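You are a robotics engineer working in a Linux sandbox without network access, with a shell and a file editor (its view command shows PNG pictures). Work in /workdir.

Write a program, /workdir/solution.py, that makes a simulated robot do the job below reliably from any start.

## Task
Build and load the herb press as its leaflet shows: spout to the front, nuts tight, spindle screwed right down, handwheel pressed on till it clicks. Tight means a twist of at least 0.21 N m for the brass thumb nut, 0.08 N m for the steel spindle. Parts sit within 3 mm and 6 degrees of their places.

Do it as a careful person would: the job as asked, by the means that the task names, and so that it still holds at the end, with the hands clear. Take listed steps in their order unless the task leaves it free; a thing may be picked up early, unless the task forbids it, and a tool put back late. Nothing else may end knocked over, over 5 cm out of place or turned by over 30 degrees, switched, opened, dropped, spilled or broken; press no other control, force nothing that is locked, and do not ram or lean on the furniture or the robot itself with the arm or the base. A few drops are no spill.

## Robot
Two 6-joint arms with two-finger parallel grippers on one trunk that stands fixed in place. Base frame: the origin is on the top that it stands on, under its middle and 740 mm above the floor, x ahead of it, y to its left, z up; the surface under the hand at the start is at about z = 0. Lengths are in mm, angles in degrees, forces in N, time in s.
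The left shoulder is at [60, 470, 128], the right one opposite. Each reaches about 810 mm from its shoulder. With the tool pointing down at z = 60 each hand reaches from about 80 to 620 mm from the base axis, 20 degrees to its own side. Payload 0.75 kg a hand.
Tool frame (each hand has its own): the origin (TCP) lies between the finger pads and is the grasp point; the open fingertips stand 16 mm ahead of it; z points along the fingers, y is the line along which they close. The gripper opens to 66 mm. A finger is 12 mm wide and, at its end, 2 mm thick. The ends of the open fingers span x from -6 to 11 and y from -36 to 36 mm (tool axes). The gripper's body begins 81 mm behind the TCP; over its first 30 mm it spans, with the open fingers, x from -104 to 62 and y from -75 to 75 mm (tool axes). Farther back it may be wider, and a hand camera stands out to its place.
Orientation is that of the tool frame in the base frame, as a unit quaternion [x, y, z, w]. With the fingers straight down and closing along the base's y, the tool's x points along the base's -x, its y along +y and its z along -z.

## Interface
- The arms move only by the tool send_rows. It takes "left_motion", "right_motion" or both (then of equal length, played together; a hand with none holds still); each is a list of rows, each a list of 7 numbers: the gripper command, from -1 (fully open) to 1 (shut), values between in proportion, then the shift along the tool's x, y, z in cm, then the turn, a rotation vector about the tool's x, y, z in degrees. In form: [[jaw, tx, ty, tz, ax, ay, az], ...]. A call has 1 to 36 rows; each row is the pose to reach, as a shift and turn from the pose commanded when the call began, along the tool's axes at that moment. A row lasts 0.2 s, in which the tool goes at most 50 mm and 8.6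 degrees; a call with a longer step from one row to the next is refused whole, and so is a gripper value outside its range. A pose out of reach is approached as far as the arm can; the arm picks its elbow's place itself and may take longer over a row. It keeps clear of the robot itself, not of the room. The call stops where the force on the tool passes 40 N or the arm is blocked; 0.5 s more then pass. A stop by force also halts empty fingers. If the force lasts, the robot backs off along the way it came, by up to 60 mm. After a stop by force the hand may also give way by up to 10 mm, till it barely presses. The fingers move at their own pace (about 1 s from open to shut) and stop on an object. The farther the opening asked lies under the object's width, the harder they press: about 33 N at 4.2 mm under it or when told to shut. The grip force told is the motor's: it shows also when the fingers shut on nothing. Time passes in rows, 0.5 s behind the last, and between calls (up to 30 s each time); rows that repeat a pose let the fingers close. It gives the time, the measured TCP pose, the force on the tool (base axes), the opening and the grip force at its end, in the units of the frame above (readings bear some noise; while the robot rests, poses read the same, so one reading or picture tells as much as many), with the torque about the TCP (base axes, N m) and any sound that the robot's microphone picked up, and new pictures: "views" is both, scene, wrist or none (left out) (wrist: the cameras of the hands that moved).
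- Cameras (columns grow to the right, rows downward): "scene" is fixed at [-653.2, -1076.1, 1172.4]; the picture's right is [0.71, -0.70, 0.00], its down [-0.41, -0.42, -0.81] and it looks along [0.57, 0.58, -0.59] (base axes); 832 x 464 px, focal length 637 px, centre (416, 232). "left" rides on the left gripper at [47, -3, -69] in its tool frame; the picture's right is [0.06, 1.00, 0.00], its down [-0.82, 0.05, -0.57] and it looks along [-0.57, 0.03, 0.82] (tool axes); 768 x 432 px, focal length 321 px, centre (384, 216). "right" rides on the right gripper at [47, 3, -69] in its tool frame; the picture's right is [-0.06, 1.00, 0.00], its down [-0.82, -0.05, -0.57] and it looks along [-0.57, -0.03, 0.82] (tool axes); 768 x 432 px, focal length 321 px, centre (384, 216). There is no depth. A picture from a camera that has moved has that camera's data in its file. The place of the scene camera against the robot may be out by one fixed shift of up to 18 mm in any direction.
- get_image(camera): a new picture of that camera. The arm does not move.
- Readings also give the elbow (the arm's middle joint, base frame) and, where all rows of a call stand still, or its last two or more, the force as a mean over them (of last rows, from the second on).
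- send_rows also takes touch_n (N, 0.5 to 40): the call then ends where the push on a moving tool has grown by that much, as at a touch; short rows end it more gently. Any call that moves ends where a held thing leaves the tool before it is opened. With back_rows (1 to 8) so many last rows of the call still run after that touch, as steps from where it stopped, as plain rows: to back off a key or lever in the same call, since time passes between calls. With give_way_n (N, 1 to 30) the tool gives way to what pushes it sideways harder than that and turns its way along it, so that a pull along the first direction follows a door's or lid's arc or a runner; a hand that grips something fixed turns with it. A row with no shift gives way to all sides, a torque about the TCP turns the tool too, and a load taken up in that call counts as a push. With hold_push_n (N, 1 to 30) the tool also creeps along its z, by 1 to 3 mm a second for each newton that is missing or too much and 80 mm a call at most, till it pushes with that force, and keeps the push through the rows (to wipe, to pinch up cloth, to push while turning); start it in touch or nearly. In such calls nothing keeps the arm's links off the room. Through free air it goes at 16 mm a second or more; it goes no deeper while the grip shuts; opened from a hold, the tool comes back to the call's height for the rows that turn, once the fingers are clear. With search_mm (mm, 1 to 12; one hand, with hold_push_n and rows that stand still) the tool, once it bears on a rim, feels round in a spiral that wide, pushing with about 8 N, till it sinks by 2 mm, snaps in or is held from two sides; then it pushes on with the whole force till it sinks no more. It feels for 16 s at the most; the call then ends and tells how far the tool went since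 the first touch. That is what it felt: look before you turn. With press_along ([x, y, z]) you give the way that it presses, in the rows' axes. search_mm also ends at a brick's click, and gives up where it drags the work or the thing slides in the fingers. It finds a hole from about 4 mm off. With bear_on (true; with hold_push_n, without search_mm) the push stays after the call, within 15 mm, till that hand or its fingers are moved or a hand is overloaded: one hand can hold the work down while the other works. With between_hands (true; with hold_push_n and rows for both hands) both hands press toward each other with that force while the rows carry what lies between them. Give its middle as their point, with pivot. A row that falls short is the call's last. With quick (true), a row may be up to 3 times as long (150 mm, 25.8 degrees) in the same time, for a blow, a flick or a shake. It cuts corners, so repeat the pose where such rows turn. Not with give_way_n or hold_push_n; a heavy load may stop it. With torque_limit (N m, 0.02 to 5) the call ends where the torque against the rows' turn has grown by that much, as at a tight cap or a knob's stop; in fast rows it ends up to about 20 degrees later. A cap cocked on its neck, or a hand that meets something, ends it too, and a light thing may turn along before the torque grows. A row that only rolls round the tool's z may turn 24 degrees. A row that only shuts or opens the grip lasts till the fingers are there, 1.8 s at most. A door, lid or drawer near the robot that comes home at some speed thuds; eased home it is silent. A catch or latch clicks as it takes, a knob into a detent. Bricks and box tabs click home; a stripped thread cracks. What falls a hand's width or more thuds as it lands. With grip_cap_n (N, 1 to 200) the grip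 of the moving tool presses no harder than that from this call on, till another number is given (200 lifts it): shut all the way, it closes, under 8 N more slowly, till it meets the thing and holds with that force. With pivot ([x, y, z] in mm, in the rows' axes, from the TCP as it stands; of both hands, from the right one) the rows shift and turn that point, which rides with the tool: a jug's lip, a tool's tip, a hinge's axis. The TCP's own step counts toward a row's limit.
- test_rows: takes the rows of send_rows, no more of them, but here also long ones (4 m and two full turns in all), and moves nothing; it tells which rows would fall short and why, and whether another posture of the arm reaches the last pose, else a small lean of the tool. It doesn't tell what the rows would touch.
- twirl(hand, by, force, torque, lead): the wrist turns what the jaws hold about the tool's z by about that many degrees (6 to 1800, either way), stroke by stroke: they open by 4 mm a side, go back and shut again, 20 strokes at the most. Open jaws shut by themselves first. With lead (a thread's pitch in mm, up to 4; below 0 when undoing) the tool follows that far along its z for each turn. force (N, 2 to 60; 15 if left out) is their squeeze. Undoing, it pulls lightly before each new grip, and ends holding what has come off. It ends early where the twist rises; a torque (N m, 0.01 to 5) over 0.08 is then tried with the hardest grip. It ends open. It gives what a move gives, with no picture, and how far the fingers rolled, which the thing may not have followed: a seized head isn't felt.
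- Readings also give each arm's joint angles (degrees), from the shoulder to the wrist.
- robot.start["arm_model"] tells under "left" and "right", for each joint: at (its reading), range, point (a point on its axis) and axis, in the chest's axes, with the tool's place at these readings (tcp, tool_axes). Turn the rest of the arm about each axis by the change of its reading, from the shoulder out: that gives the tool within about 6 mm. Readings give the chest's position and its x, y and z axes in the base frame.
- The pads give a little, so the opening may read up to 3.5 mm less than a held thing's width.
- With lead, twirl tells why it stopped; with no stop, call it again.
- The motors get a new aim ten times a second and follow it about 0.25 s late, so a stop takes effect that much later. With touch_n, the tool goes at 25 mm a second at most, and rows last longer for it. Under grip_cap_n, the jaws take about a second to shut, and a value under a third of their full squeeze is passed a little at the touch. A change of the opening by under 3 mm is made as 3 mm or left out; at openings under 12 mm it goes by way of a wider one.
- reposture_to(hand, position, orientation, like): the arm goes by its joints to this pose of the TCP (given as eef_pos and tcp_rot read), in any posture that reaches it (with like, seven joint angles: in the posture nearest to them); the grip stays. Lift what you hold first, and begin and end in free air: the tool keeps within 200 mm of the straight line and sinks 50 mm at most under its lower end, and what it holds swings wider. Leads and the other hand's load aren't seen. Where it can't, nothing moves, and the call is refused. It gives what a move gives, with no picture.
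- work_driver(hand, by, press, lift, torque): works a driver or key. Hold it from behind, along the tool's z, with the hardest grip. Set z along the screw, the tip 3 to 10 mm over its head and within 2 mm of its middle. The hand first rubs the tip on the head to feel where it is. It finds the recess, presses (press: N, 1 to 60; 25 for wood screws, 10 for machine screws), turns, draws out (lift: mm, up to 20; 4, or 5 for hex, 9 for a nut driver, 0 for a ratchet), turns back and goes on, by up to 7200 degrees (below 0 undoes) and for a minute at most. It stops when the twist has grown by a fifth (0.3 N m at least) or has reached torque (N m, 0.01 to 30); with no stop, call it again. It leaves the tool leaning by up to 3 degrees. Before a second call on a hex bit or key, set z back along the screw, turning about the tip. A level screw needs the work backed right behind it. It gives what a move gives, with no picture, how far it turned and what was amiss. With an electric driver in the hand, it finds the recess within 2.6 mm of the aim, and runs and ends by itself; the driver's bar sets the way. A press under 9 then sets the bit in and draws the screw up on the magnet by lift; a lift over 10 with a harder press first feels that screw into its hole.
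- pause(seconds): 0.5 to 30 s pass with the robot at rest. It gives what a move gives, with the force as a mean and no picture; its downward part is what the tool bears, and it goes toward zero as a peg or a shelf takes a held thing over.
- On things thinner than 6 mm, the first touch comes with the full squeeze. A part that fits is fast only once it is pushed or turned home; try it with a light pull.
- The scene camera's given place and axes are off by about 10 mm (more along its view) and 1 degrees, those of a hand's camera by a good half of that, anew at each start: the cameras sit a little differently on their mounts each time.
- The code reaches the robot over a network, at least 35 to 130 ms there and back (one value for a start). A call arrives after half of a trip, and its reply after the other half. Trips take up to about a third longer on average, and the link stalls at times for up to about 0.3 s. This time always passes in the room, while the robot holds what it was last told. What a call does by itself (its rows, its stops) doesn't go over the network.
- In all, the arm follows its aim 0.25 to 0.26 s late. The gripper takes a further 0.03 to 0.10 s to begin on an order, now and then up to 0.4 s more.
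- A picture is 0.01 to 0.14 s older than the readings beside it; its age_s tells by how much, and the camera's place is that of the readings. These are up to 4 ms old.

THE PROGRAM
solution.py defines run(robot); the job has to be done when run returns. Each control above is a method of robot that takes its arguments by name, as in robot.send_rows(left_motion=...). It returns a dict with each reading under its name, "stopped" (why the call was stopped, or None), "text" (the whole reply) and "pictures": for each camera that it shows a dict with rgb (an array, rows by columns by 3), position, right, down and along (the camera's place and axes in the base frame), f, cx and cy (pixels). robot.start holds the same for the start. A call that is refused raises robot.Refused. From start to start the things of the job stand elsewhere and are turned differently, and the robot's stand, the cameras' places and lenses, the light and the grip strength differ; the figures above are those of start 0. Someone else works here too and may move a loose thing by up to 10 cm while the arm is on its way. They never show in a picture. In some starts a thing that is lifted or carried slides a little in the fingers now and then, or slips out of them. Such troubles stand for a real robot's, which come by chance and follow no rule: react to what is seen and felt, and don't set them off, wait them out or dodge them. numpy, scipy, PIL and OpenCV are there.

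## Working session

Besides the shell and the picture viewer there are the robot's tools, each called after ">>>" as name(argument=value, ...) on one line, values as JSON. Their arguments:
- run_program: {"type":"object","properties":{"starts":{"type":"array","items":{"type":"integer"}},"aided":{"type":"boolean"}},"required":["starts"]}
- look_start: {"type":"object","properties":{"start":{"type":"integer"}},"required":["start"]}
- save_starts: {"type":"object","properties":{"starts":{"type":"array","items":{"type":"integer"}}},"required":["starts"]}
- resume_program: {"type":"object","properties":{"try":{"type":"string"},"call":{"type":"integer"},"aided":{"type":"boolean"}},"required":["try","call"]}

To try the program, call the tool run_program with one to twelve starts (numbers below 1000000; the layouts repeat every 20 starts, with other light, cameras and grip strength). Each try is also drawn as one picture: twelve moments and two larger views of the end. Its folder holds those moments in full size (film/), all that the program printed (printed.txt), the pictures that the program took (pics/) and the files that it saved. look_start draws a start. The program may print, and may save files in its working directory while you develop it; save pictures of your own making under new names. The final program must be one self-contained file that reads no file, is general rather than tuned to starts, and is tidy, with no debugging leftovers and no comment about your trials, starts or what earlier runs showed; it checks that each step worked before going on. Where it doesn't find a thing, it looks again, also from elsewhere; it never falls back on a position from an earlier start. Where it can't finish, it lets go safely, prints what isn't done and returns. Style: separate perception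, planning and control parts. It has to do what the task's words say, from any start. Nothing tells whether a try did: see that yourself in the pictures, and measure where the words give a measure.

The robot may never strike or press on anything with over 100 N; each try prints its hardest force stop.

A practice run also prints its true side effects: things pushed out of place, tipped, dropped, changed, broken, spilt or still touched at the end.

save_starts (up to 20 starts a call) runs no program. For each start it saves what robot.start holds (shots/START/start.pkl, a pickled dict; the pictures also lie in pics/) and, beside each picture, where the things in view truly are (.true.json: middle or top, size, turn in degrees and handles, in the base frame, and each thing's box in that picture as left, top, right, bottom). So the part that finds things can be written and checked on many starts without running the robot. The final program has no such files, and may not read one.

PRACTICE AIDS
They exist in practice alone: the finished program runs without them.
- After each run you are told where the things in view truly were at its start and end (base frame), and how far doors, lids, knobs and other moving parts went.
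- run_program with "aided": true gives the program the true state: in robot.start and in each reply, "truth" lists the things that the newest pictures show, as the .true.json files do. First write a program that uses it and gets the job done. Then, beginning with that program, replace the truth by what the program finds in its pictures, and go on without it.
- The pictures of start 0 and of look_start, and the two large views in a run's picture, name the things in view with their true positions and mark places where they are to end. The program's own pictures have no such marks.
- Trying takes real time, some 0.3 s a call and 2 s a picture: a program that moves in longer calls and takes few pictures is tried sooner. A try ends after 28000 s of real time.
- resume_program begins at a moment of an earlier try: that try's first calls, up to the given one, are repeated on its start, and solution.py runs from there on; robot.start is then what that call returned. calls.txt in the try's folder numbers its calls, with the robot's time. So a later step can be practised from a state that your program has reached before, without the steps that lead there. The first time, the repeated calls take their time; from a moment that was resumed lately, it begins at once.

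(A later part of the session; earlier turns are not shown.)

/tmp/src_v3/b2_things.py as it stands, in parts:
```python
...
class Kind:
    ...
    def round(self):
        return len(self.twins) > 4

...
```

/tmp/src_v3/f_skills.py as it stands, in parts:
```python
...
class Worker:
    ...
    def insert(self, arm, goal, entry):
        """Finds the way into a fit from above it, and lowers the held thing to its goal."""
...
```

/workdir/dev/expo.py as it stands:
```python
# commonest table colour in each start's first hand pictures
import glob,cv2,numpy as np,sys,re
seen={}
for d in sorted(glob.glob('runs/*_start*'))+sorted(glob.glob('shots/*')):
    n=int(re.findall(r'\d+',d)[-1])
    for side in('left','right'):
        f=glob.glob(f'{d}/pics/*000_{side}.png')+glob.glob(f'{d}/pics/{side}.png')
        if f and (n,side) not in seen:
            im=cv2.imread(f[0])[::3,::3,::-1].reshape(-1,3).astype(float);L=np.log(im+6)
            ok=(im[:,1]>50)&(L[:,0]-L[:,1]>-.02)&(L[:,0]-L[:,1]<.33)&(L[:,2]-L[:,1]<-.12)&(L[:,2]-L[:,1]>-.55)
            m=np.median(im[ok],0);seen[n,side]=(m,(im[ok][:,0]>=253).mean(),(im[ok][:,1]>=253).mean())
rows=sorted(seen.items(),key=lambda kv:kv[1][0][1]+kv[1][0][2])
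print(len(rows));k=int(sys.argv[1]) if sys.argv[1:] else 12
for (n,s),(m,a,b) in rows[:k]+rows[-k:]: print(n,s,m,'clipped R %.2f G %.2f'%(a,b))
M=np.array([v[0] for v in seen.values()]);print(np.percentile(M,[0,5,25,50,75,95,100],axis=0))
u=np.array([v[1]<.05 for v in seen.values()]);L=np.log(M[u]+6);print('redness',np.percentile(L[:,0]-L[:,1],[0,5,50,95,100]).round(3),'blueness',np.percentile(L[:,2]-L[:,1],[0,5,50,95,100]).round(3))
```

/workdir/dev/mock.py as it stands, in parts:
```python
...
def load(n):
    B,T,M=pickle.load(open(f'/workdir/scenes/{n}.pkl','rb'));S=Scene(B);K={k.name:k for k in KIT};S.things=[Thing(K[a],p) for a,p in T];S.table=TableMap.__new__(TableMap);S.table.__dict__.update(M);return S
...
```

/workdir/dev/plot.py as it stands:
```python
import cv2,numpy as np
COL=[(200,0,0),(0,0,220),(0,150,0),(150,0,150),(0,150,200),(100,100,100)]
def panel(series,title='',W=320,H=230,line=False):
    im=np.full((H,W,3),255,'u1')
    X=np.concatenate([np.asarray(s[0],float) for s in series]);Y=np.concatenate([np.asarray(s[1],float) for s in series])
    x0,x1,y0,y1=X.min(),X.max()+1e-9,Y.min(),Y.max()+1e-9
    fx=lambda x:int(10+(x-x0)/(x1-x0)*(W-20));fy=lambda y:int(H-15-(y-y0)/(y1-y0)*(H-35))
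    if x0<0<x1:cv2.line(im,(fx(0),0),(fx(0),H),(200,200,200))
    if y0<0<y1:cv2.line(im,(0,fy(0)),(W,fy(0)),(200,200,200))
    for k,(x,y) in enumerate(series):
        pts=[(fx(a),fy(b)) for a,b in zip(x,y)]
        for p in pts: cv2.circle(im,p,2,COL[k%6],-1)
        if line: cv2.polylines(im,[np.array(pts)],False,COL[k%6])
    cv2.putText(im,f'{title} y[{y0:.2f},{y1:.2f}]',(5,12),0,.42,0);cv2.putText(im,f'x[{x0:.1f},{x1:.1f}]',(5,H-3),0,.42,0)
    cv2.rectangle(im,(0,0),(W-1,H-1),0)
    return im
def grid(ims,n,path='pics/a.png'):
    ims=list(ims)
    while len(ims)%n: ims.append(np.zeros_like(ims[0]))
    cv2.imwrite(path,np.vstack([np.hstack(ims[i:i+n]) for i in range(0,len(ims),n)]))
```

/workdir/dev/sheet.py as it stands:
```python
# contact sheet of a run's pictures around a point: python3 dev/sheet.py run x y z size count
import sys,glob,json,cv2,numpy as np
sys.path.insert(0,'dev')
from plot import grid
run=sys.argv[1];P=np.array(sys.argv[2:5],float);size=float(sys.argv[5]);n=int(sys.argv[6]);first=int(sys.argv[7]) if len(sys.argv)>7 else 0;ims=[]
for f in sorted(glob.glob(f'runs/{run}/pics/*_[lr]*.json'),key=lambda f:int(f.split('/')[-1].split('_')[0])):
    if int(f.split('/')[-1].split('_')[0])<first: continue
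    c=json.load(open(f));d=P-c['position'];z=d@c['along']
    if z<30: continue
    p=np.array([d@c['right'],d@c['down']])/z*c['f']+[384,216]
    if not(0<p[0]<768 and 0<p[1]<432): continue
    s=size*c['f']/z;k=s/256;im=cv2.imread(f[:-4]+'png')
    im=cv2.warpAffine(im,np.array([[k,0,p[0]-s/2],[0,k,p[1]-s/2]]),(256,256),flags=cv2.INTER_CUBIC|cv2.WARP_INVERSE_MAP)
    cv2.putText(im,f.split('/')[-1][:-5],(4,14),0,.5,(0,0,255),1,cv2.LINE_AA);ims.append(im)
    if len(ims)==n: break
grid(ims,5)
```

View /workdir/runs/058_start43004/film.png

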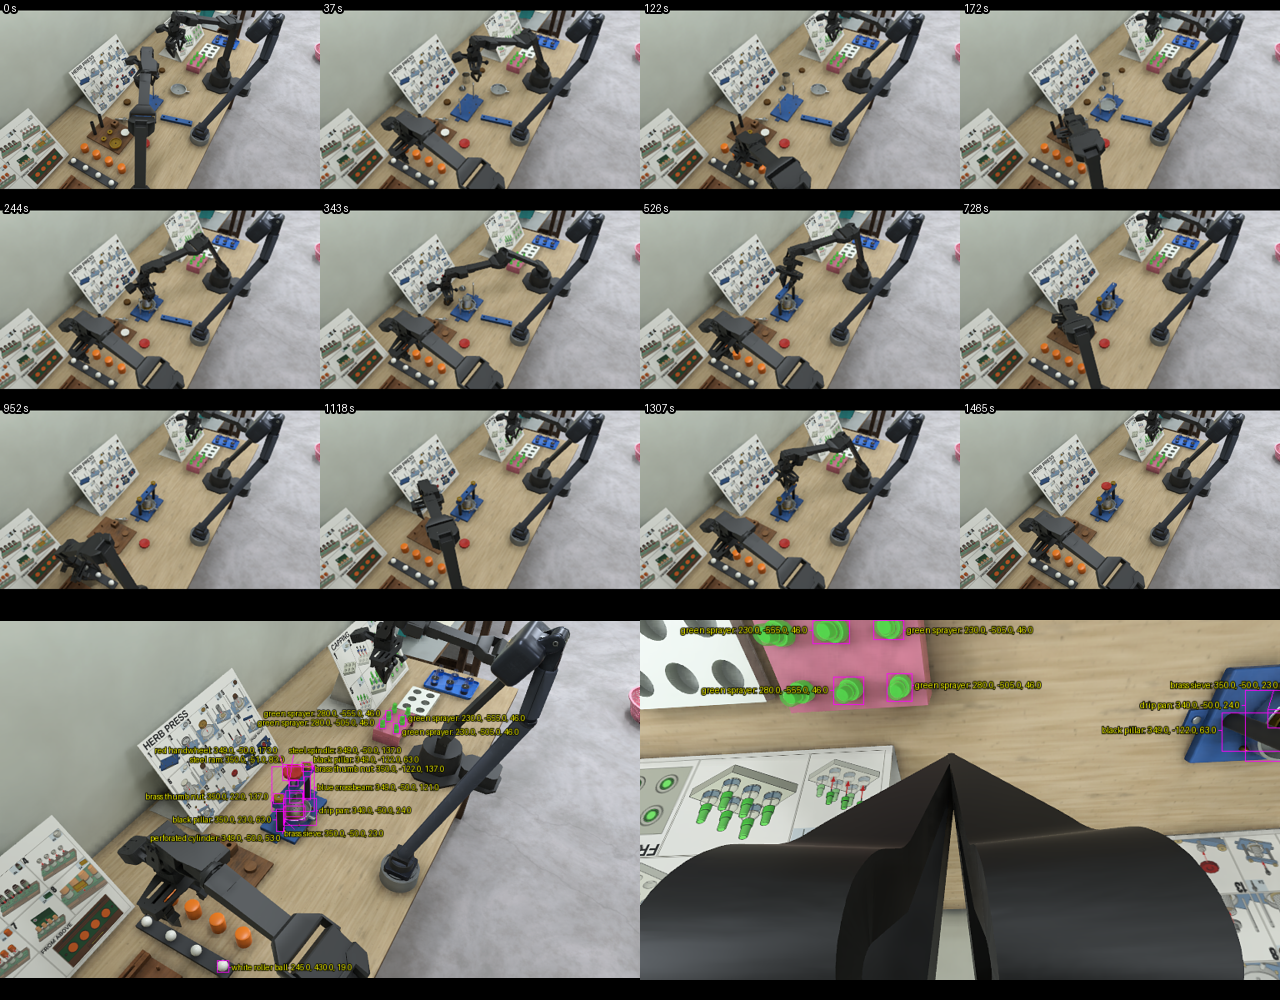

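>>> save_starts(starts=[100020,100021,100022,100023,100024,100025,100026,100027,100028,100029,100030,100031,100032,100033,100034,100035,100036,100037,100038,100039])

```text
shots/100020: start.pkl, pics/000_scene.true.json, pics/000_right.true.json, pics/000_left.true.json
shots/100021: start.pkl, pics/000_scene.true.json, pics/000_right.true.json, pics/000_left.true.json
shots/100022: start.pkl, pics/000_scene.true.json, pics/000_right.true.json, pics/000_left.true.json
shots/100023: start.pkl, pics/000_scene.true.json, pics/000_right.true.json, pics/000_left.true.json
shots/100024: start.pkl, pics/000_scene.true.json, pics/000_right.true.json, pics/000_left.true.json
shots/100025: start.pkl, pics/000_scene.true.json, pics/000_right.true.json, pics/000_left.true.json
shots/100026: start.pkl, pics/000_scene.true.json, pics/000_right.true.json, pics/000_left.true.json
shots/100027: start.pkl, pics/000_scene.true.json, pics/000_right.true.json, pics/000_left.true.json
shots/100028: start.pkl, pics/000_scene.true.json, pics/000_right.true.json, pics/000_left.true.json
shots/100029: start.pkl, pics/000_scene.true.json, pics/000_right.true.json, pics/000_left.true.json
shots/100030: start.pkl, pics/000_scene.true.json, pics/000_right.true.json, pics/000_left.true.json
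shots/100031: start.pkl, pics/000_scene.true.json, pics/000_right.true.json, pics/000_left.true.json
shots/100032: start.pkl, pics/000_scene.true.json, pics/000_right.true.json, pics/000_left.true.json
shots/100033: start.pkl, pics/000_scene.true.json, pics/000_right.true.json, pics/000_left.true.json
shots/100034: start.pkl, pics/000_scene.true.json, pics/000_right.true.json, pics/000_left.true.json
shots/100035: start.pkl, pics/000_scene.true.json, pics/000_right.true.json, pics/000_left.true.json
shots/100036: start.pkl, pics/000_scene.true.json, pics/000_right.true.json, pics/000_left.true.json
shots/100037: start.pkl, pics/000_scene.true.json, pics/000_right.true.json, pics/000_left.true.json
shots/100038: start.pkl, pics/000_scene.true.json, pics/000_right.true.json, pics/000_left.true.json
shots/100039: start.pkl, pics/000_scene.true.json, pics/000_right.true.json, pics/000_left.true.json
```

>>> save_starts(starts=[100040,100041,100042,100043,100044,100045,100046,100047,100048,100049,100050,100051,100052,100053,100054,100055,100056,100057,100058,100059])

```text
shots/100040: start.pkl, pics/000_scene.true.json, pics/000_right.true.json, pics/000_left.true.json
shots/100041: start.pkl, pics/000_scene.true.json, pics/000_right.true.json, pics/000_left.true.json
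shots/100042: start.pkl, pics/000_scene.true.json, pics/000_right.true.json, pics/000_left.true.json
shots/100043: start.pkl, pics/000_scene.true.json, pics/000_right.true.json, pics/000_left.true.json
shots/100044: start.pkl, pics/000_scene.true.json, pics/000_right.true.json, pics/000_left.true.json
shots/100045: start.pkl, pics/000_scene.true.json, pics/000_right.true.json, pics/000_left.true.json
shots/100046: start.pkl, pics/000_scene.true.json, pics/000_right.true.json, pics/000_left.true.json
shots/100047: start.pkl, pics/000_scene.true.json, pics/000_right.true.json, pics/000_left.true.json
shots/100048: start.pkl, pics/000_scene.true.json, pics/000_right.true.json, pics/000_left.true.json
shots/100049: start.pkl, pics/000_scene.true.json, pics/000_right.true.json, pics/000_left.true.json
shots/100050: start.pkl, pics/000_scene.true.json, pics/000_right.true.json, pics/000_left.true.json
shots/100051: start.pkl, pics/000_scene.true.json, pics/000_right.true.json, pics/000_left.true.json
shots/100052: start.pkl, pics/000_scene.true.json, pics/000_right.true.json, pics/000_left.true.json
shots/100053: start.pkl, pics/000_scene.true.json, pics/000_right.true.json, pics/000_left.true.json
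shots/100054: start.pkl, pics/000_scene.true.json, pics/000_right.true.json, pics/000_left.true.json
shots/100055: start.pkl, pics/000_scene.true.json, pics/000_right.true.json, pics/000_left.true.json
shots/100056: start.pkl, pics/000_scene.true.json, pics/000_right.true.json, pics/000_left.true.json
shots/100057: start.pkl, pics/000_scene.true.json, pics/000_right.true.json, pics/000_left.true.json
shots/100058: start.pkl, pics/000_scene.true.json, pics/000_right.true.json, pics/000_left.true.json
shots/100059: start.pkl, pics/000_scene.true.json, pics/000_right.true.json, pics/000_left.true.json
```

>>> save_starts(starts=[100060,100061,100062,100063,100064,100065,100066,100067,100068,100069,100070,100071,100072,100073,100074,100075,100076,100077,100078,100079])

```text
shots/100060: start.pkl, pics/000_scene.true.json, pics/000_right.true.json, pics/000_left.true.json
shots/100061: start.pkl, pics/000_scene.true.json, pics/000_right.true.json, pics/000_left.true.json
shots/100062: start.pkl, pics/000_scene.true.json, pics/000_right.true.json, pics/000_left.true.json
shots/100063: start.pkl, pics/000_scene.true.json, pics/000_right.true.json, pics/000_left.true.json
shots/100064: start.pkl, pics/000_scene.true.json, pics/000_right.true.json, pics/000_left.true.json
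shots/100065: start.pkl, pics/000_scene.true.json, pics/000_right.true.json, pics/000_left.true.json
shots/100066: start.pkl, pics/000_scene.true.json, pics/000_right.true.json, pics/000_left.true.json
shots/100067: start.pkl, pics/000_scene.true.json, pics/000_right.true.json, pics/000_left.true.json
shots/100068: start.pkl, pics/000_scene.true.json, pics/000_right.true.json, pics/000_left.true.json
shots/100069: start.pkl, pics/000_scene.true.json, pics/000_right.true.json, pics/000_left.true.json
shots/100070: start.pkl, pics/000_scene.true.json, pics/000_right.true.json, pics/000_left.true.json
shots/100071: start.pkl, pics/000_scene.true.json, pics/000_right.true.json, pics/000_left.true.json
shots/100072: start.pkl, pics/000_scene.true.json, pics/000_right.true.json, pics/000_left.true.json
shots/100073: start.pkl, pics/000_scene.true.json, pics/000_right.true.json, pics/000_left.true.json
shots/100074: start.pkl, pics/000_scene.true.json, pics/000_right.true.json, pics/000_left.true.json
shots/100075: start.pkl, pics/000_scene.true.json, pics/000_right.true.json, pics/000_left.true.json
shots/100076: start.pkl, pics/000_scene.true.json, pics/000_right.true.json, pics/000_left.true.json
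shots/100077: start.pkl, pics/000_scene.true.json, pics/000_right.true.json, pics/000_left.true.json
shots/100078: start.pkl, pics/000_scene.true.json, pics/000_right.true.json, pics/000_left.true.json
shots/100079: start.pkl, pics/000_scene.true.json, pics/000_right.true.json, pics/000_left.true.json
```

>>> save_starts(starts=[100080,100081,100082,100083,100084,100085,100086,100087,100088,100089,100090,100091,100092,100093,100094,100095,100096,100097,100098,100099])

```text
shots/100080: start.pkl, pics/000_scene.true.json, pics/000_right.true.json, pics/000_left.true.json
shots/100081: start.pkl, pics/000_scene.true.json, pics/000_right.true.json, pics/000_left.true.json
shots/100082: start.pkl, pics/000_scene.true.json, pics/000_right.true.json, pics/000_left.true.json
shots/100083: start.pkl, pics/000_scene.true.json, pics/000_right.true.json, pics/000_left.true.json
shots/100084: start.pkl, pics/000_scene.true.json, pics/000_right.true.json, pics/000_left.true.json
shots/100085: start.pkl, pics/000_scene.true.json, pics/000_right.true.json, pics/000_left.true.json
shots/100086: start.pkl, pics/000_scene.true.json, pics/000_right.true.json, pics/000_left.true.json
shots/100087: start.pkl, pics/000_scene.true.json, pics/000_right.true.json, pics/000_left.true.json
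shots/100088: start.pkl, pics/000_scene.true.json, pics/000_right.true.json, pics/000_left.true.json
shots/100089: start.pkl, pics/000_scene.true.json, pics/000_right.true.json, pics/000_left.true.json
shots/100090: start.pkl, pics/000_scene.true.json, pics/000_right.true.json, pics/000_left.true.json
shots/100091: start.pkl, pics/000_scene.true.json, pics/000_right.true.json, pics/000_left.true.json
shots/100092: start.pkl, pics/000_scene.true.json, pics/000_right.true.json, pics/000_left.true.json
shots/100093: start.pkl, pics/000_scene.true.json, pics/000_right.true.json, pics/000_left.true.json
shots/100094: start.pkl, pics/000_scene.true.json, pics/000_right.true.json, pics/000_left.true.json
shots/100095: start.pkl, pics/000_scene.true.json, pics/000_right.true.json, pics/000_left.true.json
shots/100096: start.pkl, pics/000_scene.true.json, pics/000_right.true.json, pics/000_left.true.json
shots/100097: start.pkl, pics/000_scene.true.json, pics/000_right.true.json, pics/000_left.true.json
shots/100098: start.pkl, pics/000_scene.true.json, pics/000_right.true.json, pics/000_left.true.json
shots/100099: start.pkl, pics/000_scene.true.json, pics/000_right.true.json, pics/000_left.true.json
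```

>>> save_starts(starts=[100100,100101,100102,100103,100104,100105,100106,100107,100108,100109,100110,100111,100112,100113,100114,100115,100116,100117,100118,100119])

```text
shots/100100: start.pkl, pics/000_scene.true.json, pics/000_right.true.json, pics/000_left.true.json
shots/100101: start.pkl, pics/000_scene.true.json, pics/000_right.true.json, pics/000_left.true.json
shots/100102: start.pkl, pics/000_scene.true.json, pics/000_right.true.json, pics/000_left.true.json
shots/100103: start.pkl, pics/000_scene.true.json, pics/000_right.true.json, pics/000_left.true.json
shots/100104: start.pkl, pics/000_scene.true.json, pics/000_right.true.json, pics/000_left.true.json
shots/100105: start.pkl, pics/000_scene.true.json, pics/000_right.true.json, pics/000_left.true.json
shots/100106: start.pkl, pics/000_scene.true.json, pics/000_right.true.json, pics/000_left.true.json
shots/100107: start.pkl, pics/000_scene.true.json, pics/000_right.true.json, pics/000_left.true.json
shots/100108: start.pkl, pics/000_scene.true.json, pics/000_right.true.json, pics/000_left.true.json
shots/100109: start.pkl, pics/000_scene.true.json, pics/000_right.true.json, pics/000_left.true.json
shots/100110: start.pkl, pics/000_scene.true.json, pics/000_right.true.json, pics/000_left.true.json
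shots/100111: start.pkl, pics/000_scene.true.json, pics/000_right.true.json, pics/000_left.true.json
shots/100112: start.pkl, pics/000_scene.true.json, pics/000_right.true.json, pics/000_left.true.json
shots/100113: start.pkl, pics/000_scene.true.json, pics/000_right.true.json, pics/000_left.true.json
shots/100114: start.pkl, pics/000_scene.true.json, pics/000_right.true.json, pics/000_left.true.json
shots/100115: start.pkl, pics/000_scene.true.json, pics/000_right.true.json, pics/000_left.true.json
shots/100116: start.pkl, pics/000_scene.true.json, pics/000_right.true.json, pics/000_left.true.json
shots/100117: start.pkl, pics/000_scene.true.json, pics/000_right.true.json, pics/000_left.true.json
shots/100118: start.pkl, pics/000_scene.true.json, pics/000_right.true.json, pics/000_left.true.json
shots/100119: start.pkl, pics/000_scene.true.json, pics/000_right.true.json, pics/000_left.true.json
```

>>> save_starts(starts=[100120,100121,100122,100123,100124,100125,100126,100127,100128,100129,100130,100131,100132,100133,100134,100135,100136,100137,100138,100139])

```text
shots/100120: start.pkl, pics/000_scene.true.json, pics/000_right.true.json, pics/000_left.true.json
shots/100121: start.pkl, pics/000_scene.true.json, pics/000_right.true.json, pics/000_left.true.json
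shots/100122: start.pkl, pics/000_scene.true.json, pics/000_right.true.json, pics/000_left.true.json
shots/100123: start.pkl, pics/000_scene.true.json, pics/000_right.true.json, pics/000_left.true.json
shots/100124: start.pkl, pics/000_scene.true.json, pics/000_right.true.json, pics/000_left.true.json
shots/100125: start.pkl, pics/000_scene.true.json, pics/000_right.true.json, pics/000_left.true.json
shots/100126: start.pkl, pics/000_scene.true.json, pics/000_right.true.json, pics/000_left.true.json
shots/100127: start.pkl, pics/000_scene.true.json, pics/000_right.true.json, pics/000_left.true.json
shots/100128: start.pkl, pics/000_scene.true.json, pics/000_right.true.json, pics/000_left.true.json
shots/100129: start.pkl, pics/000_scene.true.json, pics/000_right.true.json, pics/000_left.true.json
shots/100130: start.pkl, pics/000_scene.true.json, pics/000_right.true.json, pics/000_left.true.json
shots/100131: start.pkl, pics/000_scene.true.json, pics/000_right.true.json, pics/000_left.true.json
shots/100132: start.pkl, pics/000_scene.true.json, pics/000_right.true.json, pics/000_left.true.json
shots/100133: start.pkl, pics/000_scene.true.json, pics/000_right.true.json, pics/000_left.true.json
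shots/100134: start.pkl, pics/000_scene.true.json, pics/000_right.true.json, pics/000_left.true.json
shots/100135: start.pkl, pics/000_scene.true.json, pics/000_right.true.json, pics/000_left.true.json
shots/100136: start.pkl, pics/000_scene.true.json, pics/000_right.true.json, pics/000_left.true.json
shots/100137: start.pkl, pics/000_scene.true.json, pics/000_right.true.json, pics/000_left.true.json
shots/100138: start.pkl, pics/000_scene.true.json, pics/000_right.true.json, pics/000_left.true.json
shots/100139: start.pkl, pics/000_scene.true.json, pics/000_right.true.json, pics/000_left.true.json
```

```bash
cd /workdir && python3 dev/expo.py 14; df -h . | tail -1
```

```text
418
18009 left [99. 89. 70.] clipped R 0.00 G 0.00
100037 left [105.  95.  72.] clipped R 0.00 G 0.00
100067 right [115. 103.  74.] clipped R 0.00 G 0.00
100046 right [140. 110.  75.] clipped R 0.00 G 0.00
100044 left [131. 111.  78.] clipped R 0.00 G 0.00
100018 right [137. 114.  82.] clipped R 0.00 G 0.00
16 left [124. 113.  91.] clipped R 0.00 G 0.00
11 right [129. 117.  87.] clipped R 0.00 G 0.00
100008 left [139. 120.  90.] clipped R 0.00 G 0.00
100074 right [140. 122.  90.] clipped R 0.00 G 0.00
100020 left [153. 124.  89.] clipped R 0.00 G 0.00
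100088 right [141. 124.  90.] clipped R 0.00 G 0.00
100041 right [142. 126.  91.] clipped R 0.00 G 0.00
100105 left [150. 128.  90.] clipped R 0.00 G 0.00
100040 right [211. 186. 146.] clipped R 0.00 G 0.00
100068 left [201. 186. 147.] clipped R 0.00 G 0.00
100123 right [194. 185. 148.] clipped R 0.00 G 0.00
100009 right [216. 188. 147.] clipped R 0.06 G 0.00
24017 right [203. 189. 147.] clipped R 0.00 G 0.00
100073 left [211. 190. 147.] clipped R 0.00 G 0.00
100136 right [209. 191. 147.] clipped R 0.00 G 0.00
100027 left [215. 191. 149.] clipped R 0.02 G 0.00
20013 left [226. 195. 146.] clipped R 0.23 G 0.01
100030 right [220. 192. 149.] clipped R 0.01 G 0.00
100001 right [227. 195. 151.] clipped R 0.12 G 0.00
47008 right [222. 195. 153.] clipped R 0.03 G 0.00
21014 left [245. 214. 164.] clipped R 0.34 G 0.01
44000 right [251. 229. 172.] clipped R 0.45 G 0.23
[[ 99.    89.    70.  ]
 [148.   129.    94.  ]
 [163.25 143.   105.  ]
 [177.5  153.   114.  ]
 [191.   166.   124.  ]
 [212.15 185.   140.  ]
 [251.   229.   172.  ]]
redness [0.021 0.087 0.13  0.18  0.286] blueness [-0.365 -0.335 -0.283 -0.234 -0.185]
/dev/vda        252G   11G   71G  14% /
```

```bash
cd /workdir && ls dev; cat dev/x_state.py; cat dev/build.py; ls dev/x_*; cat runs/058_start43004/calls.txt | awk '$2>700 && $2<1130' | awk '{printf "%s:%s:%s ",$1,int($2),substr($4,1,4)}' | head -c 5000
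```

```text
acc.py
aims.py
an.sh
basefit.py
basefit2.py
basefit3.py
basepos.py
build.py
camposes.pkl
camposes2.pkl
chk.py
core.py
crops.py
det.py
det2.py
det3.py
drift.py
ed.py
expo.py
fing.py
fr.py
fr2.py
fr3.py
hw.py
inside.py
kfit.py
kfit2.py
kfit3.py
kin.py
lib0.py
lint.py
logs.py
mem.py
mfit.py
mkscenes.py
mock.py
offs.py
partfit.py
plan.py
plot.py
radial.py
reach.py
rs.sh
sag.py
sheet.py
sm.sh
st.py
stray.py
surv.py
t1.py
t2.py
t3.py
t4.py
t5.py
t6.py
t7.py
t8.py
tmap.py
tr.sh
v1.py
var.py
x_collect.py
x_creep.py
x_drop.py
x_flip.py
x_log.py
x_res.py
x_state.py
x_survey.py
x_t.py
x_tip.py
import io,types
_G=globals()
def _named():
    d={('g',k):v for k,v in _G.items() if isinstance(v,(type,Kind,Shape)) and getattr(v,'__module__',None)==Kind.__module__}
    for k,v in list(_G.items()):
        if isinstance(v,Kind):
            d['s',k]=v.shape
            for i,g in enumerate(v.grasps): d['gr',k,i]=g
    for i,s in enumerate(LEAFLET): d['st',i]=s
    return d
def _save(name,obj):
    ids={id(v):k for k,v in _named().items()}
    class P(pickle.Pickler):
        def persistent_id(s,o):
            if isinstance(o,_Robot): return 'robot'
            if isinstance(o,np.ndarray) and o.dtype==np.uint8 and o.size>300000: return 'none'
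            return ids.get(id(o))
    P(open(name,'wb')).dump((obj,_S['b']))
def _load(name,robot):
    d=_named();d['robot']=robot;d['none']=None
    class U(pickle.Unpickler):
        def persistent_load(s,k): return d[k]
    obj,_S['b']=U(open(name,'rb')).load();_S.setdefault('clock',0);_S['al']=np.zeros(3)
    return obj
_wrapf('fit_part',None,lambda w,st:_save(f'state{_N[0]}.pkl',w))
import glob,sys
parts=[open(f).read().rstrip('\n') for f in sorted(glob.glob('/workdir/src/*.py'))]
for f in sys.argv[1:]: parts.append(open(f).read().rstrip('\n'))
open('/workdir/solution.py','w').write('\n\n\n'.join(parts)+'\n')
compile(open('/workdir/solution.py').read(),'s','exec')
dev/x_collect.py
dev/x_creep.py
dev/x_drop.py
dev/x_flip.py
dev/x_log.py
dev/x_res.py
dev/x_state.py
dev/x_survey.py
dev/x_t.py
dev/x_tip.py
444:700:send 445:700:get_ 446:701:send 447:702:send 448:703:send 449:704:send 450:706:send 451:707:send 452:709:send 453:709:get_ 454:711:send 455:715:send 456:717:send 457:717:get_ 458:719:send 459:719:get_ 460:720:send 461:722:send 462:724:send 463:726:send 464:728:send 465:730:send 466:731:send 467:732:send 468:733:send 469:734:send 470:735:send 471:736:get_ 472:736:repo 473:741:send 474:743:send 475:743:get_ 476:745:send 477:747:send 478:747:send 479:749:send 480:750:send 481:751:send 482:756:send 483:760:send 484:760:get_ 485:762:send 486:764:send 487:764:get_ 488:765:send 489:767:send 490:769:send 491:771:send 492:773:send 493:773:send 494:775:send 495:776:send 496:776:get_ 497:777:repo 498:782:send 499:783:send 500:783:get_ 501:785:send 502:785:get_ 503:787:send 504:788:send 505:790:send 506:792:send 507:793:send 508:795:send 509:795:get_ 510:796:send 511:797:send 512:797:get_ 513:799:send 514:799:get_ 515:800:send 516:802:send 517:804:send 518:806:send 519:807:send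 520:808:send 521:812:send 522:814:send 523:817:send 524:817:get_ 525:819:send 526:826:send 527:827:send 528:831:send 529:831:get_ 530:832:send 531:840:send 532:841:send 533:842:repo 534:845:send 535:845:get_ 536:846:send 537:848:send 538:850:send 539:857:send 540:858:send 541:862:send 542:862:get_ 543:863:send 544:871:send 545:872:send 546:876:send 547:876:get_ 548:877:send 549:884:send 550:885:send 551:889:send 552:889:get_ 553:891:send 554:898:send 555:900:send 556:903:send 557:903:get_ 558:905:send 559:908:send 560:909:send 561:910:send 562:911:send 563:912:send 564:913:send 565:914:send 566:915:send 567:916:send 568:917:send 569:918:repo 570:920:send 571:920:get_ 572:922:send 573:923:send 574:924:send 575:925:send 576:926:send 577:927:send 578:929:send 579:929:get_ 580:935:send 581:937:send 582:939:send 583:939:get_ 584:941:send 585:943:send 586:945:send 587:947:send 588:947:get_ 589:949:send 590:950:send 591:952:send 592:953:send 593:955:send 594:956:send 595:958:send 596:958:send 597:960:send 598:961:send 599:963:send 600:965:send 601:965:send 602:966:send 603:967:send 604:968:send 605:969:repo 606:971:send 607:973:send 608:974:send 609:976:send 610:976:get_ 611:979:send 612:979:get_ 613:985:send 614:985:get_ 615:989:send 616:989:get_ 617:1000:send 618:1003:send 619:1003:get_ 620:1005:send 621:1005:get_ 622:1007:send 623:1009:send 624:1011:send 625:1013:send 626:1015:send 627:1017:send 628:1018:send 629:1019:send 630:1020:send 631:1022:send 632:1025:send 633:1025:repo 634:1026:send 635:1028:send 636:1030:send 637:1030:get_ 638:1032:send 639:1032:get_ 640:1038:send 641:1039:get_ 642:1042:send 643:1042:get_ 644:1058:send 645:1058:get_ 646:1060:send 647:1060:get_ 648:1072:send 649:1072:get_ 650:1074:send 651:1074:get_ 652:1087:send 653:1087:get_ 654:1091:send 655:1091:get_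 656:1113:repo 657:1117:send 658:1118:get_ 659:1120:send 660:1120:get_ 661:1129:send 662:1129:get_ 
```

```bash
cd /workdir && cat dev/x_survey.py; echo ----; cat dev/det3.py; echo ----; cat dev/surv.py; echo ---; cat dev/stray.py; echo ---; cat dev/mkscenes.py; echo; sed -n 1,400p src/b2_things.py | sed -n '1,175p'
```

```text
import pickle
def ori(yaw,pitch=0,roll=0): return rot_z(yaw*DEG)@rot_y(-pitch*DEG)@FINGERS_DOWN@rot_z(roll*DEG)
def run(robot):
    LOG=[];TR={}
    arms={h:Arm(robot,h) for h in('left','right')}
    def park(A): A.swing([A.calibration.joints(frame((270,np.sign(A.linkage.shoulder[1])*450,270),ori(0)))])
    def snap(A,tag):
        r=robot.get_image(camera=A.side);p=r['pictures'][A.side]
        for t in r.get('truth',[]):TR[t['name'],tuple(t['centre'])]=t
        LOG.append(dict(tag=tag,h=A.side,q=A.q,pic=dict(rgb=p['rgb'],f=p['f'],cx=p['cx'],cy=p['cy']),gap=A.gap))
    park(arms['right'])
    for h,A in arms.items():
        s=np.sign(A.linkage.shoulder[1])
        for x,y,z,yaw,pitch,roll in((130,230,270,0,-6,0),(240,240,280,0,0,0),(340,260,280,0,5,0),(420,240,290,0,20,0),(340,90,290,-10,25,0),(290,60,260,-30,0,0),(170,70,260,-20,0,0),(340,130,250,-60,0,-60),(330,100,240,-60,0,70)):
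            q=A.calibration.joints(frame((x,s*y,z),ori(s*yaw,pitch,s*roll)))
            if A.linkage.slack(q)<0: print('skip',x,y);continue
            A.swing([q]);snap(A,'survey')
        park(A)
    pickle.dump((LOG,list(TR.values()),{h:dict(robot.start['pictures'][h]) for h in arms}),open('log.pkl','wb'))
----
from logs import *
# survey finder on full logs: the first 18 shots
for r in sys.argv[1:]:
    P,B=loadlog(r);shots=[LV(p) for p in P[:18]];T={}
    for p in P[:18]:
        for t in p['truth'] or []: T[t['name'],tuple(t['centre'])]=t
    known=base_bodies(B);o=[]
    for kind,count in Counter(KIT).items():
        rests=[frame(kind.level*UP),*kind.tipped*(kind is SPINDLE)]
        F=[]
        for s,t in matches(shots,kind,rests,known,count+4,TABLE_LOW,TABLE_HIGH):
            if len(F)<=count and all(np.linalg.norm(t.middle-o.middle)>1.6*kind.radius for _,o in F): F.append((s,t))
        known=known+[t.body for _,t in F[:count]]
        C=[np.array(t['centre'])+B[:3,3]-[350,round(B[1,3]/50)*50,0] for t in T.values() if t['name'].split()[-1]==kind.name.split()[-1]]
        o.append(kind.name.split()[-1][:4]+' '+','.join(f'{s:.2f}/{min(np.linalg.norm(t.middle-(t.pose[:3,0]*10.5 if kind is PAN else 0)-c) for c in C+[999]):.0f}' for s,t in F))
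    print(r,*o,sep=' | ',flush=True)
----
from core import *
import time
KN={k.name.split()[-1]:k for k in KIT}
def truthpose(t):
    n=t['name'].split()[-1];c=np.array(t['centre'],float);y=t['yaw']*DEG
    if t['tilt']>20: return None
    c[2]=t['foot_top_z'][0];R=rot_z(y+(np.pi/2 if n in('pan','crossbeam') else 0))
    if n=='pan': c+=R[:,0]*10.5
    return frame(c,R)
def loadsurvey(s,run='009',verbose=False):
    L,T,S=pickle.load(open(f'runs/{run}_start{s}/log.pkl','rb'))[:3]
    cams={h:Camera(h,Linkage((60,470*sg,128))) for h,sg in(('left',1),('right',-1))}
    shots={h:[Shot(l['pic'],cams[h],l['q'],l['gap']) for l in L if l['h']==h] for h in cams};rough={}
    for h,c in cams.items():
        c.learn_mount(shots[h][:5]);[x.update() for x in shots[h]];learn_wood(c,shots[h]);rough[h]=blue_plate(shots[h])
    m=(rough['left']+rough['right'])/2;B=frame((350,round(m[1,3]/50)*50,0))
    for h,c in cams.items():
        ok=calibrate(c,shots[h],rough[h],B);[x.update() for x in shots[h]]
        if verbose:print(s,h,ok,rough[h][:2,3],round(yaw_of(rough[h])/DEG),B[1,3],len(c.calibration.sightings),c.wood,c.calibration.values[:6]/DEG,c.calibration.values[10:13])
    return shots['left']+shots['right'],T,B
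STARTS=(1,2,3,6,10,13,14,15,16,17)
if __name__=='__main__':
  st={};E=[]
  for s in STARTS:
    shots,T,B=loadsurvey(s,verbose=True)
    for t in T:
        n=t['name'].split()[-1];P=truthpose(t)
        if n not in KN or P is None: continue
        k=KN[n]
        for v in shots:
            c=carry(P,(0,0,k.face))
            if np.linalg.norm(c-v.eye)>450: continue
            f=fit_bodies(v,[Body(k.shape,P)],c,spread((3,3,.5),(.2,.2,1)))
            if f.count<25 or not v.sees(c[None])[0]: continue
            Q=f.motion@P;r={'crossbeam':10,'pillar':7.3,'nut':9,'spindle':9,'ram':17}.get(n,.65*k.radius)
            a=np.arange(24)*15*DEG;pts=carry(Q,np.c_[r*np.cos(a),r*np.sin(a),0*a+k.face]);pts=pts[v.sees(pts)]
            if len(pts)>10: st.setdefault(n,[]).append((*np.median(v.tones(pts),0),f.score,*(Q-P)[:2,3]))
  for n,a in st.items():
    a=np.array(a);print(n,len(a),*[np.percentile(a[:,i],[3,50,97]) for i in range(4)],'err',np.percentile(np.hypot(a[:,4],a[:,5]),[50,90]))
---
import sys,time;sys.path.insert(0,'dev')
from logs import *
_C={}
def show(run,ids,kind,spot=None,pic=False):
    if run not in _C: _C.clear();_C[run]=loadlog(run)
    P,B=_C[run];shots=[LV(P[i]) for i in ids];b=B[:3,3]
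    T=[t for i in ids for t in P[i]['truth'] if t['name'].split()[-1]==kind.name.split()[-1]]
    C=[(np.array(t['centre'])+b-[350,round(B[1,3]/50)*50,0],t['tilt']) for t in T]
    if spot is None: spot=max(C,key=lambda c:c[1])[0][:2]+[12,-9]
    else: spot=np.array(spot)+b[:2]
    c,tl=min(C,key=lambda c:np.linalg.norm(c[0][:2]-spot))
    things=[(n,p) for n,p in P[ids[0]]['things']];me=min([i for i,(n,p) in enumerate(things) if n==kind.name],key=lambda i:np.linalg.norm(things[i][1][:2,3]-spot))
    known=base_bodies(B)+ROBOT_BODIES+[Body(KN[n].shape,p) for i,(n,p) in enumerate(things) if i!=me];t0=time.time()
    tb=TableMap([LV(p) for p in P[:18]],base_bodies(B)+[Body(KN[n].shape,p) for n,p in pickle.load(open(f'runs/{run}/scene.pkl','rb'))[1]])
    s,p=find_stray(shots,Thing(kind,frame(),misses=[np.zeros(3)]),known,tb,spot,170);t=Thing(kind,p)
    print(run,ids,kind.name,'true tilt',tl,f'{s:.2f}',(t.middle-c).round(1),round(tilt_of(p)/DEG),f'{time.time()-t0:.0f}s',flush=True)
    return [zoom(v,t.middle,kind.span*3.2,[t.body],out=300,text=f'{i} {s:.2f}') for i,v in zip(ids,shots)]+[zoom(v,c,kind.span*3.2,out=300) for v in shots]
---
from surv import *
for s in STARTS:
    shots,T,B=loadsurvey(s);S=Scene(B)
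    for t in T:
        k=KN.get(t['name'].split()[-1])
        if k is None: continue
        P=truthpose(t)
        if P is None: P=matches(shots,k,k.tipped,base_bodies(B),4,np.array(t['centre'][:2])-60,np.array(t['centre'][:2])+60)[0][1].pose
        S.things.append(Thing(k,P))
    pickle.dump((B,[(t.kind.name,t.pose) for t in S.things],TableMap(shots,S.bodies()).__dict__),open(f'scenes/{s}.pkl','wb'))

# ======================================================================================
# Models: the press and its parts (each with its origin at the middle of its underside)
# ======================================================================================

PLATE_TOP, BOARD_TOP, PEDESTAL_TOP = 14.0, 10.0, 22.0
ROD_Y, ROD_TOP = 72.0, 142.5
BLUE = (-1, 0, 1)


def base_shapes():
    """The blue plate with its lugs, and the rods, pins and bolts on it."""
    plate, fittings = Shape(2.5, BLUE).slab((-57.2, 57.2), (-94, 94), (3.5, PLATE_TOP - 1)), Shape()
    for side in (-1, 1):
        plate.solid(block((-11.7, 11.7), (side * 94, side * 115.3), (0, 4.8)))
        for z in (1, 4.8):
            plate.line((-11.7, side * 115.3, z), (11.7, side * 115.3, z))
            for x in (-11.7, 11.7):
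                plate.line((x, side * 115.3, z), (x, side * 95, z))
        rod = (0, side * ROD_Y)
        fittings.solid(Tube(3.76, PLATE_TOP, ROD_TOP - 1, at=rod)).barrel(3.76, (*rod, 15), (*rod, 138))
        fittings.ring(3.06, ROD_TOP, rod).ring(4.6, 7.6, (0, side * 105.7))
        for pin in ((-37.76, side * 37.76), (37.76, side * 37.76)):
            fittings.solid(Tube(3, 13, 20, at=pin)).ring(3, 13, pin).barrel(3, (*pin, 13), (*pin, 18))
    return plate, fittings


BASE_SHAPES = base_shapes()


def pan_shape():
    spout = Hull([(x, 4.6 * math.cos(a), 11 + 4.6 * math.sin(a)) for x in (-72, -49) for a in np.arange(8) * np.pi / 4])
    shape = Shape(2.0, BLUE).solid(Tube(48.9, 0, 19.5, 46), Tube(48, 0, 5), Tube(2.5, 0, 8.7), spout)
    return shape.ring(48.9, 19.5).ring(46, 19.5).ring(44.6, 5).ring(2.8, 9).barrel(4.6, (-70, 0, 11), (-52, 0, 11))


def sieve_shape():
    return Shape().drum(29.94, 0, 10, 27.2).solid(Tube(29, 0, 4.8, 4.47)).ring(4.47, 4.8).ring(26.2, 4.8)


def cylinder_shape():
    shape = Shape().solid(Tube(25.4, 0, 57, 23.3), Tube(25.4, 57, 60, 24.7)).barrel(25.4, (0, 0, 2), (0, 0, 58))
    return shape.ring(25.35, 60).ring(23.3, 57).ring(23.3, 0).ring(25.4, 0.5)


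def bag_shape():
    return Shape(ripple=0.2, soft=True).drum(21.4, 4.5, 15.2).solid(Tube(17, 0, 19.5))


def divider_shape():
    return Shape().solid(Tube(22, 1.45, 5.3)).ring(22, 5.3).ring(22, 1.45)


def ram_shape():
    shape = Shape().solid(Tube(22.33, 0, 8.5), Tube(9.08, 0, 29.2))
    shape.ring(22.33, 8.5).ring(20.5, 0).ring(9.08, 8.5).ring(7.95, 30)
    return shape.barrel(9.08, (0, 0, 10), (0, 0, 29))


def pillar_shape():
    shape = Shape().solid(Tube(8.84, 0, 97.5, 5.7))
    return shape.ring(8.84, 97.5).ring(5.7, 98).ring(8.84, 0.5).barrel(8.84, (0, 0, 1), (0, 0, 97))


def beam_shape():
    shape = Shape(2.0).slab((-13.9, 13.9), (-87.9, 87.9), (1, 18))
    return shape.ring(6.42, 18).ring(4.77, 18, (0, ROD_Y)).ring(4.77, 18, (0, -ROD_Y))


def nut_shape():
    shape = Shape(1.0, ripple=0.15).drum(13.6, 5.5, 14.6, 3.66).solid(Tube(8, 0, 6, 3.66))
    return shape.ring(8, 0).ring(3.66, 0)


def spindle_shape():
    shape = Shape(1.0).drum(12.72, 51, 64.1).solid(Tube(4.86, 60, 73.8), Tube(5.7, 25, 52), Tube(4.7, 0.5, 30))
    shape.barrel(4.86, (0, 0, 65), (0, 0, 74)).barrel(5.7, (0, 0, 28), (0, 0, 47)).barrel(4.7, (0, 0, 3), (0, 0, 22))
    return shape.ring(3.9, 74.6)


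def handwheel_shape():
    shape = Shape(ripple=0.55).drum(27.2, 6.7, 15.6).solid(Tube(26.1, 6.7, 17.6), Tube(10.8, 0, 7, 4.8))
    return shape.ring(26.1, 17.6).ring(10.8, 0).ring(4.8, 0)


@dataclass(eq=False)
class Grasp:
    """A pose of the tool in a part's frame; pinch is the point between the pads there.

    approach is the tool's pose before the fingers shut; cost counts against the grasp when one is chosen.
    """
    pose: np.ndarray
    approach: np.ndarray
    pinch: np.ndarray
    width: float
    lean: float
    cost: float = 0.0


def grasps(top, depth, width, leans=(0, 8, 16, 25, 35, 45), off=0.0, turns=(0,), pad=3.4):
    """Grasps from above that reach depth below the top of two faces, leaning about the closing line."""
    found = []
    for turn, lean, flip in itertools.product(turns, sorted({*leans, *np.negative(leans)}), (0, np.pi)[:1 + (off > 0)]):
        pinch = rot_z(turn * DEG) @ [0, off, top - depth / 2]
        axes = rot_z(turn * DEG + flip) @ rot_y(-lean * DEG) @ FINGERS_DOWN
        pose = frame(pinch - axes @ [pad, 0, FINGERTIP - depth / 2], axes)
        found.append(Grasp(pose, pose, pinch, width, lean * DEG))
    return found


def canted(straight, angle):
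    """These grasps of a bar that lies along y, approached from either side; it rolls square as the fingers shut."""
    return [replace(grasp, approach=motion(np.array([0, 0, 3, 0, side * angle * DEG, 0]), grasp.pinch) @ grasp.pose)
            for grasp in straight for side in (-1, 1)]


def polished(plain):
    """These grasps of a polished rod; it mirrors the table and fades where the hand's camera sees it side on."""
    return [replace(grasp, cost=1.5 * (30 * DEG < grasp.lean < 75 * DEG)) for grasp in plain]


def twins(count, height=None):
    """The motions that lay a part onto itself: turns about its axis, and end over end if its height is given."""
    turns = [frame(rotation=rot_z(2 * np.pi * k / count)) for k in range(count)]
    return turns + [frame((0, 0, height), rot_y(np.pi)) @ turn for turn in turns if height]


@dataclass(eq=False)
class Kind:
    """What is known of a sort of part.

    face is the height of the surface that shows best from above and tone the range of its colour,
    side_tone that when it lies on its side. level is what the part is laid out on, and tilts, in
    degrees, are its other ways of meeting the table. seat is how deep it may stand in a hole or over
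    a peg. The outline of some flat parts doesn't tell how they tilt.
    """
    name: str
    shape: Shape
    radius: float
    height: float
    face: float
    tone: tuple
    twins: list
    grasps: list
    level: float = 0.0
    tilts: tuple = ()
    seat: float = 10.0
    tilt_shows: bool = True
    side_tone: tuple = None

    def tone_at(self, pose):
        return self.side_tone if self.side_tone and abs(pose[2, 2]) < 0.7 else self.tone

    @property
    def tipped(self):
        """The poses in which the part touches the table when it isn't upright."""
        turns = [frame(rotation=rot_y(tilt * DEG)) for tilt in self.tilts]
        return [shifted(turn, -Body(self.shape, turn).bounds[0][2] * UP) for turn in turns]

    @property
    def round(self):
        return len(self.twins) > 4

    @property
    def rests(self):
        """The poses, but for place and heading, in which the part may be found."""
        levels = {0.0, BOARD_TOP, self.level}
        return [frame(z * UP) for z in levels] + [shifted(rest, z * UP) for rest in self.tipped for z in (0, BOARD_TOP)]

    @property
    def span(self):
        """The distance from its middle to its farthest point."""
        return np.linalg.norm(self.shape.corners - [0, 0, self.height / 2], axis=1).max()


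# Ranges of redness, blueness and brightness, as logarithms against the table's wood.
```

```bash
cd /workdir && ls runs/058_start43004/pics | grep png | awk -F_ '$1>640 && $1<860' | tr '\n' ' '; python3 dev/sheet.py 058_start43004 425 103 11 200 20 660
```

```text
659_left.png 661_left.png 663_left.png 665_left.png 669_left.png 671_left.png 687_left.png 689_left.png 691_left.png 693_left.png 696_left.png 698_left.png 700_left.png 702_left.png 704_left.png 706_left.png 710_left.png 712_left.png 714_left.png 716_left.png 719_left.png 721_left.png 730_left.png 735_left.png 746_left.png 748_left.png 757_left.png 762_left.png 764_left.png 776_left.png 783_right.png 785_right.png 796_right.png 804_right.png 811_right.png 818_right.png 823_right.png 828_right.png 833_right.png 845_right.png 855_right.png 
```

View /workdir/pics/a.png

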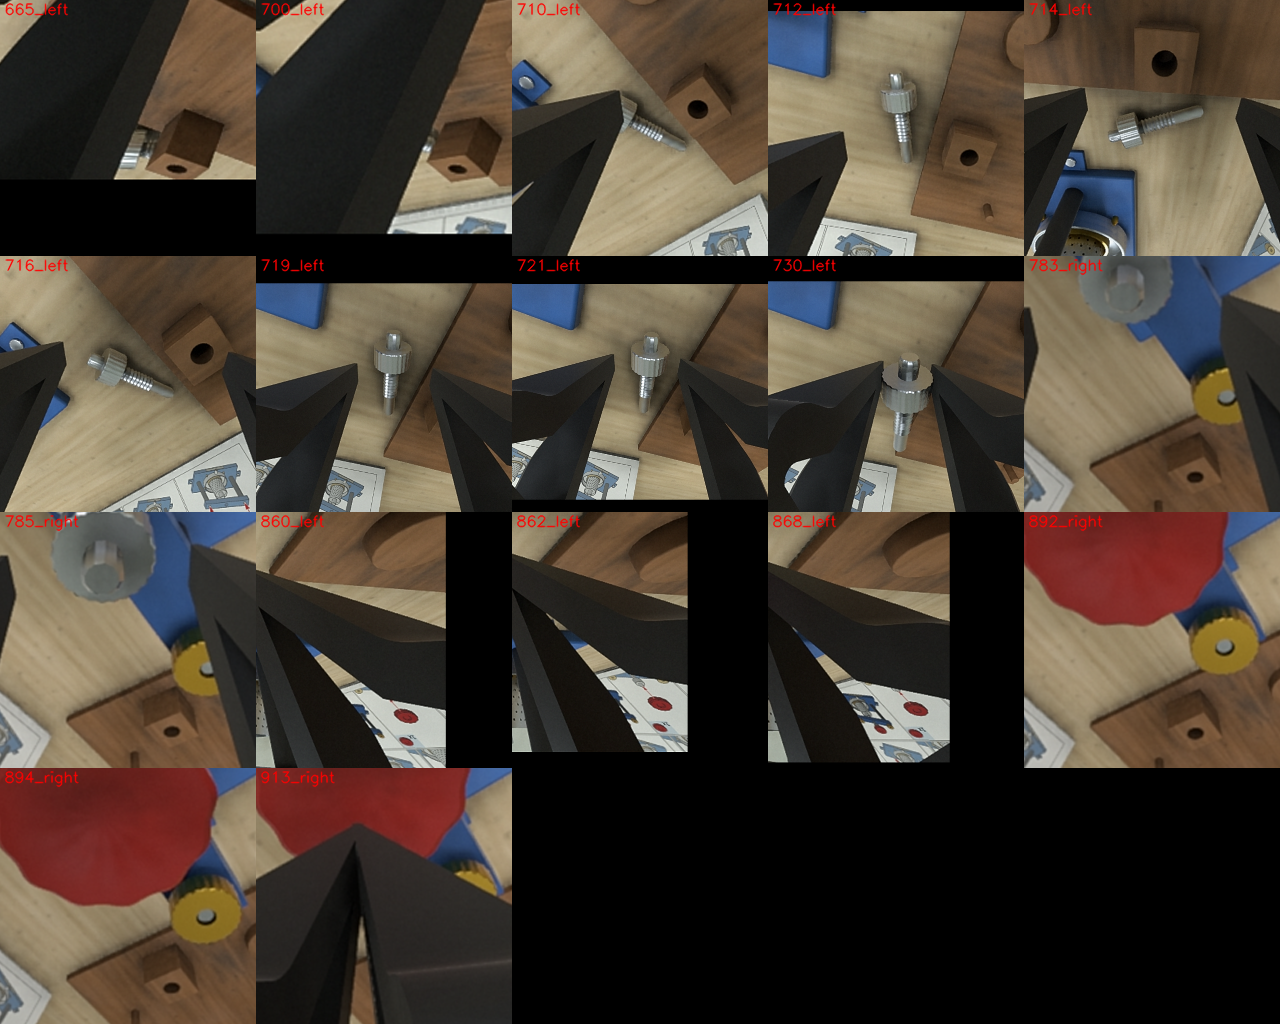

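```bash
cd /workdir && python3 - <<'EOF'
import sys,glob,json,cv2
sys.path.insert(0,'dev')
from plot import grid
fs=[f for f in sorted(glob.glob('runs/058_start43004/pics/*_left.png'),key=lambda f:int(f.split('/')[-1].split('_')[0])) if 620<int(f.split('/')[-1].split('_')[0])<708]
print([f.split('/')[-1] for f in fs]);ims=[]
for f in fs[:20]:
    im=cv2.resize(cv2.imread(f),(384,216),interpolation=cv2.INTER_AREA);c=json.load(open(f[:-3]+'json'))
    cv2.putText(im,f.split('/')[-1][:3]+str([round(x) for x in c['position']]),(4,14),0,.5,(0,0,255),1,cv2.LINE_AA);ims.append(im)
grid(ims,4)
EOF
```

```text
['631_left.png', '636_left.png', '659_left.png', '661_left.png', '663_left.png', '665_left.png', '669_left.png', '671_left.png', '687_left.png', '689_left.png', '691_left.png', '693_left.png', '696_left.png', '698_left.png', '700_left.png', '702_left.png', '704_left.png', '706_left.png']
```

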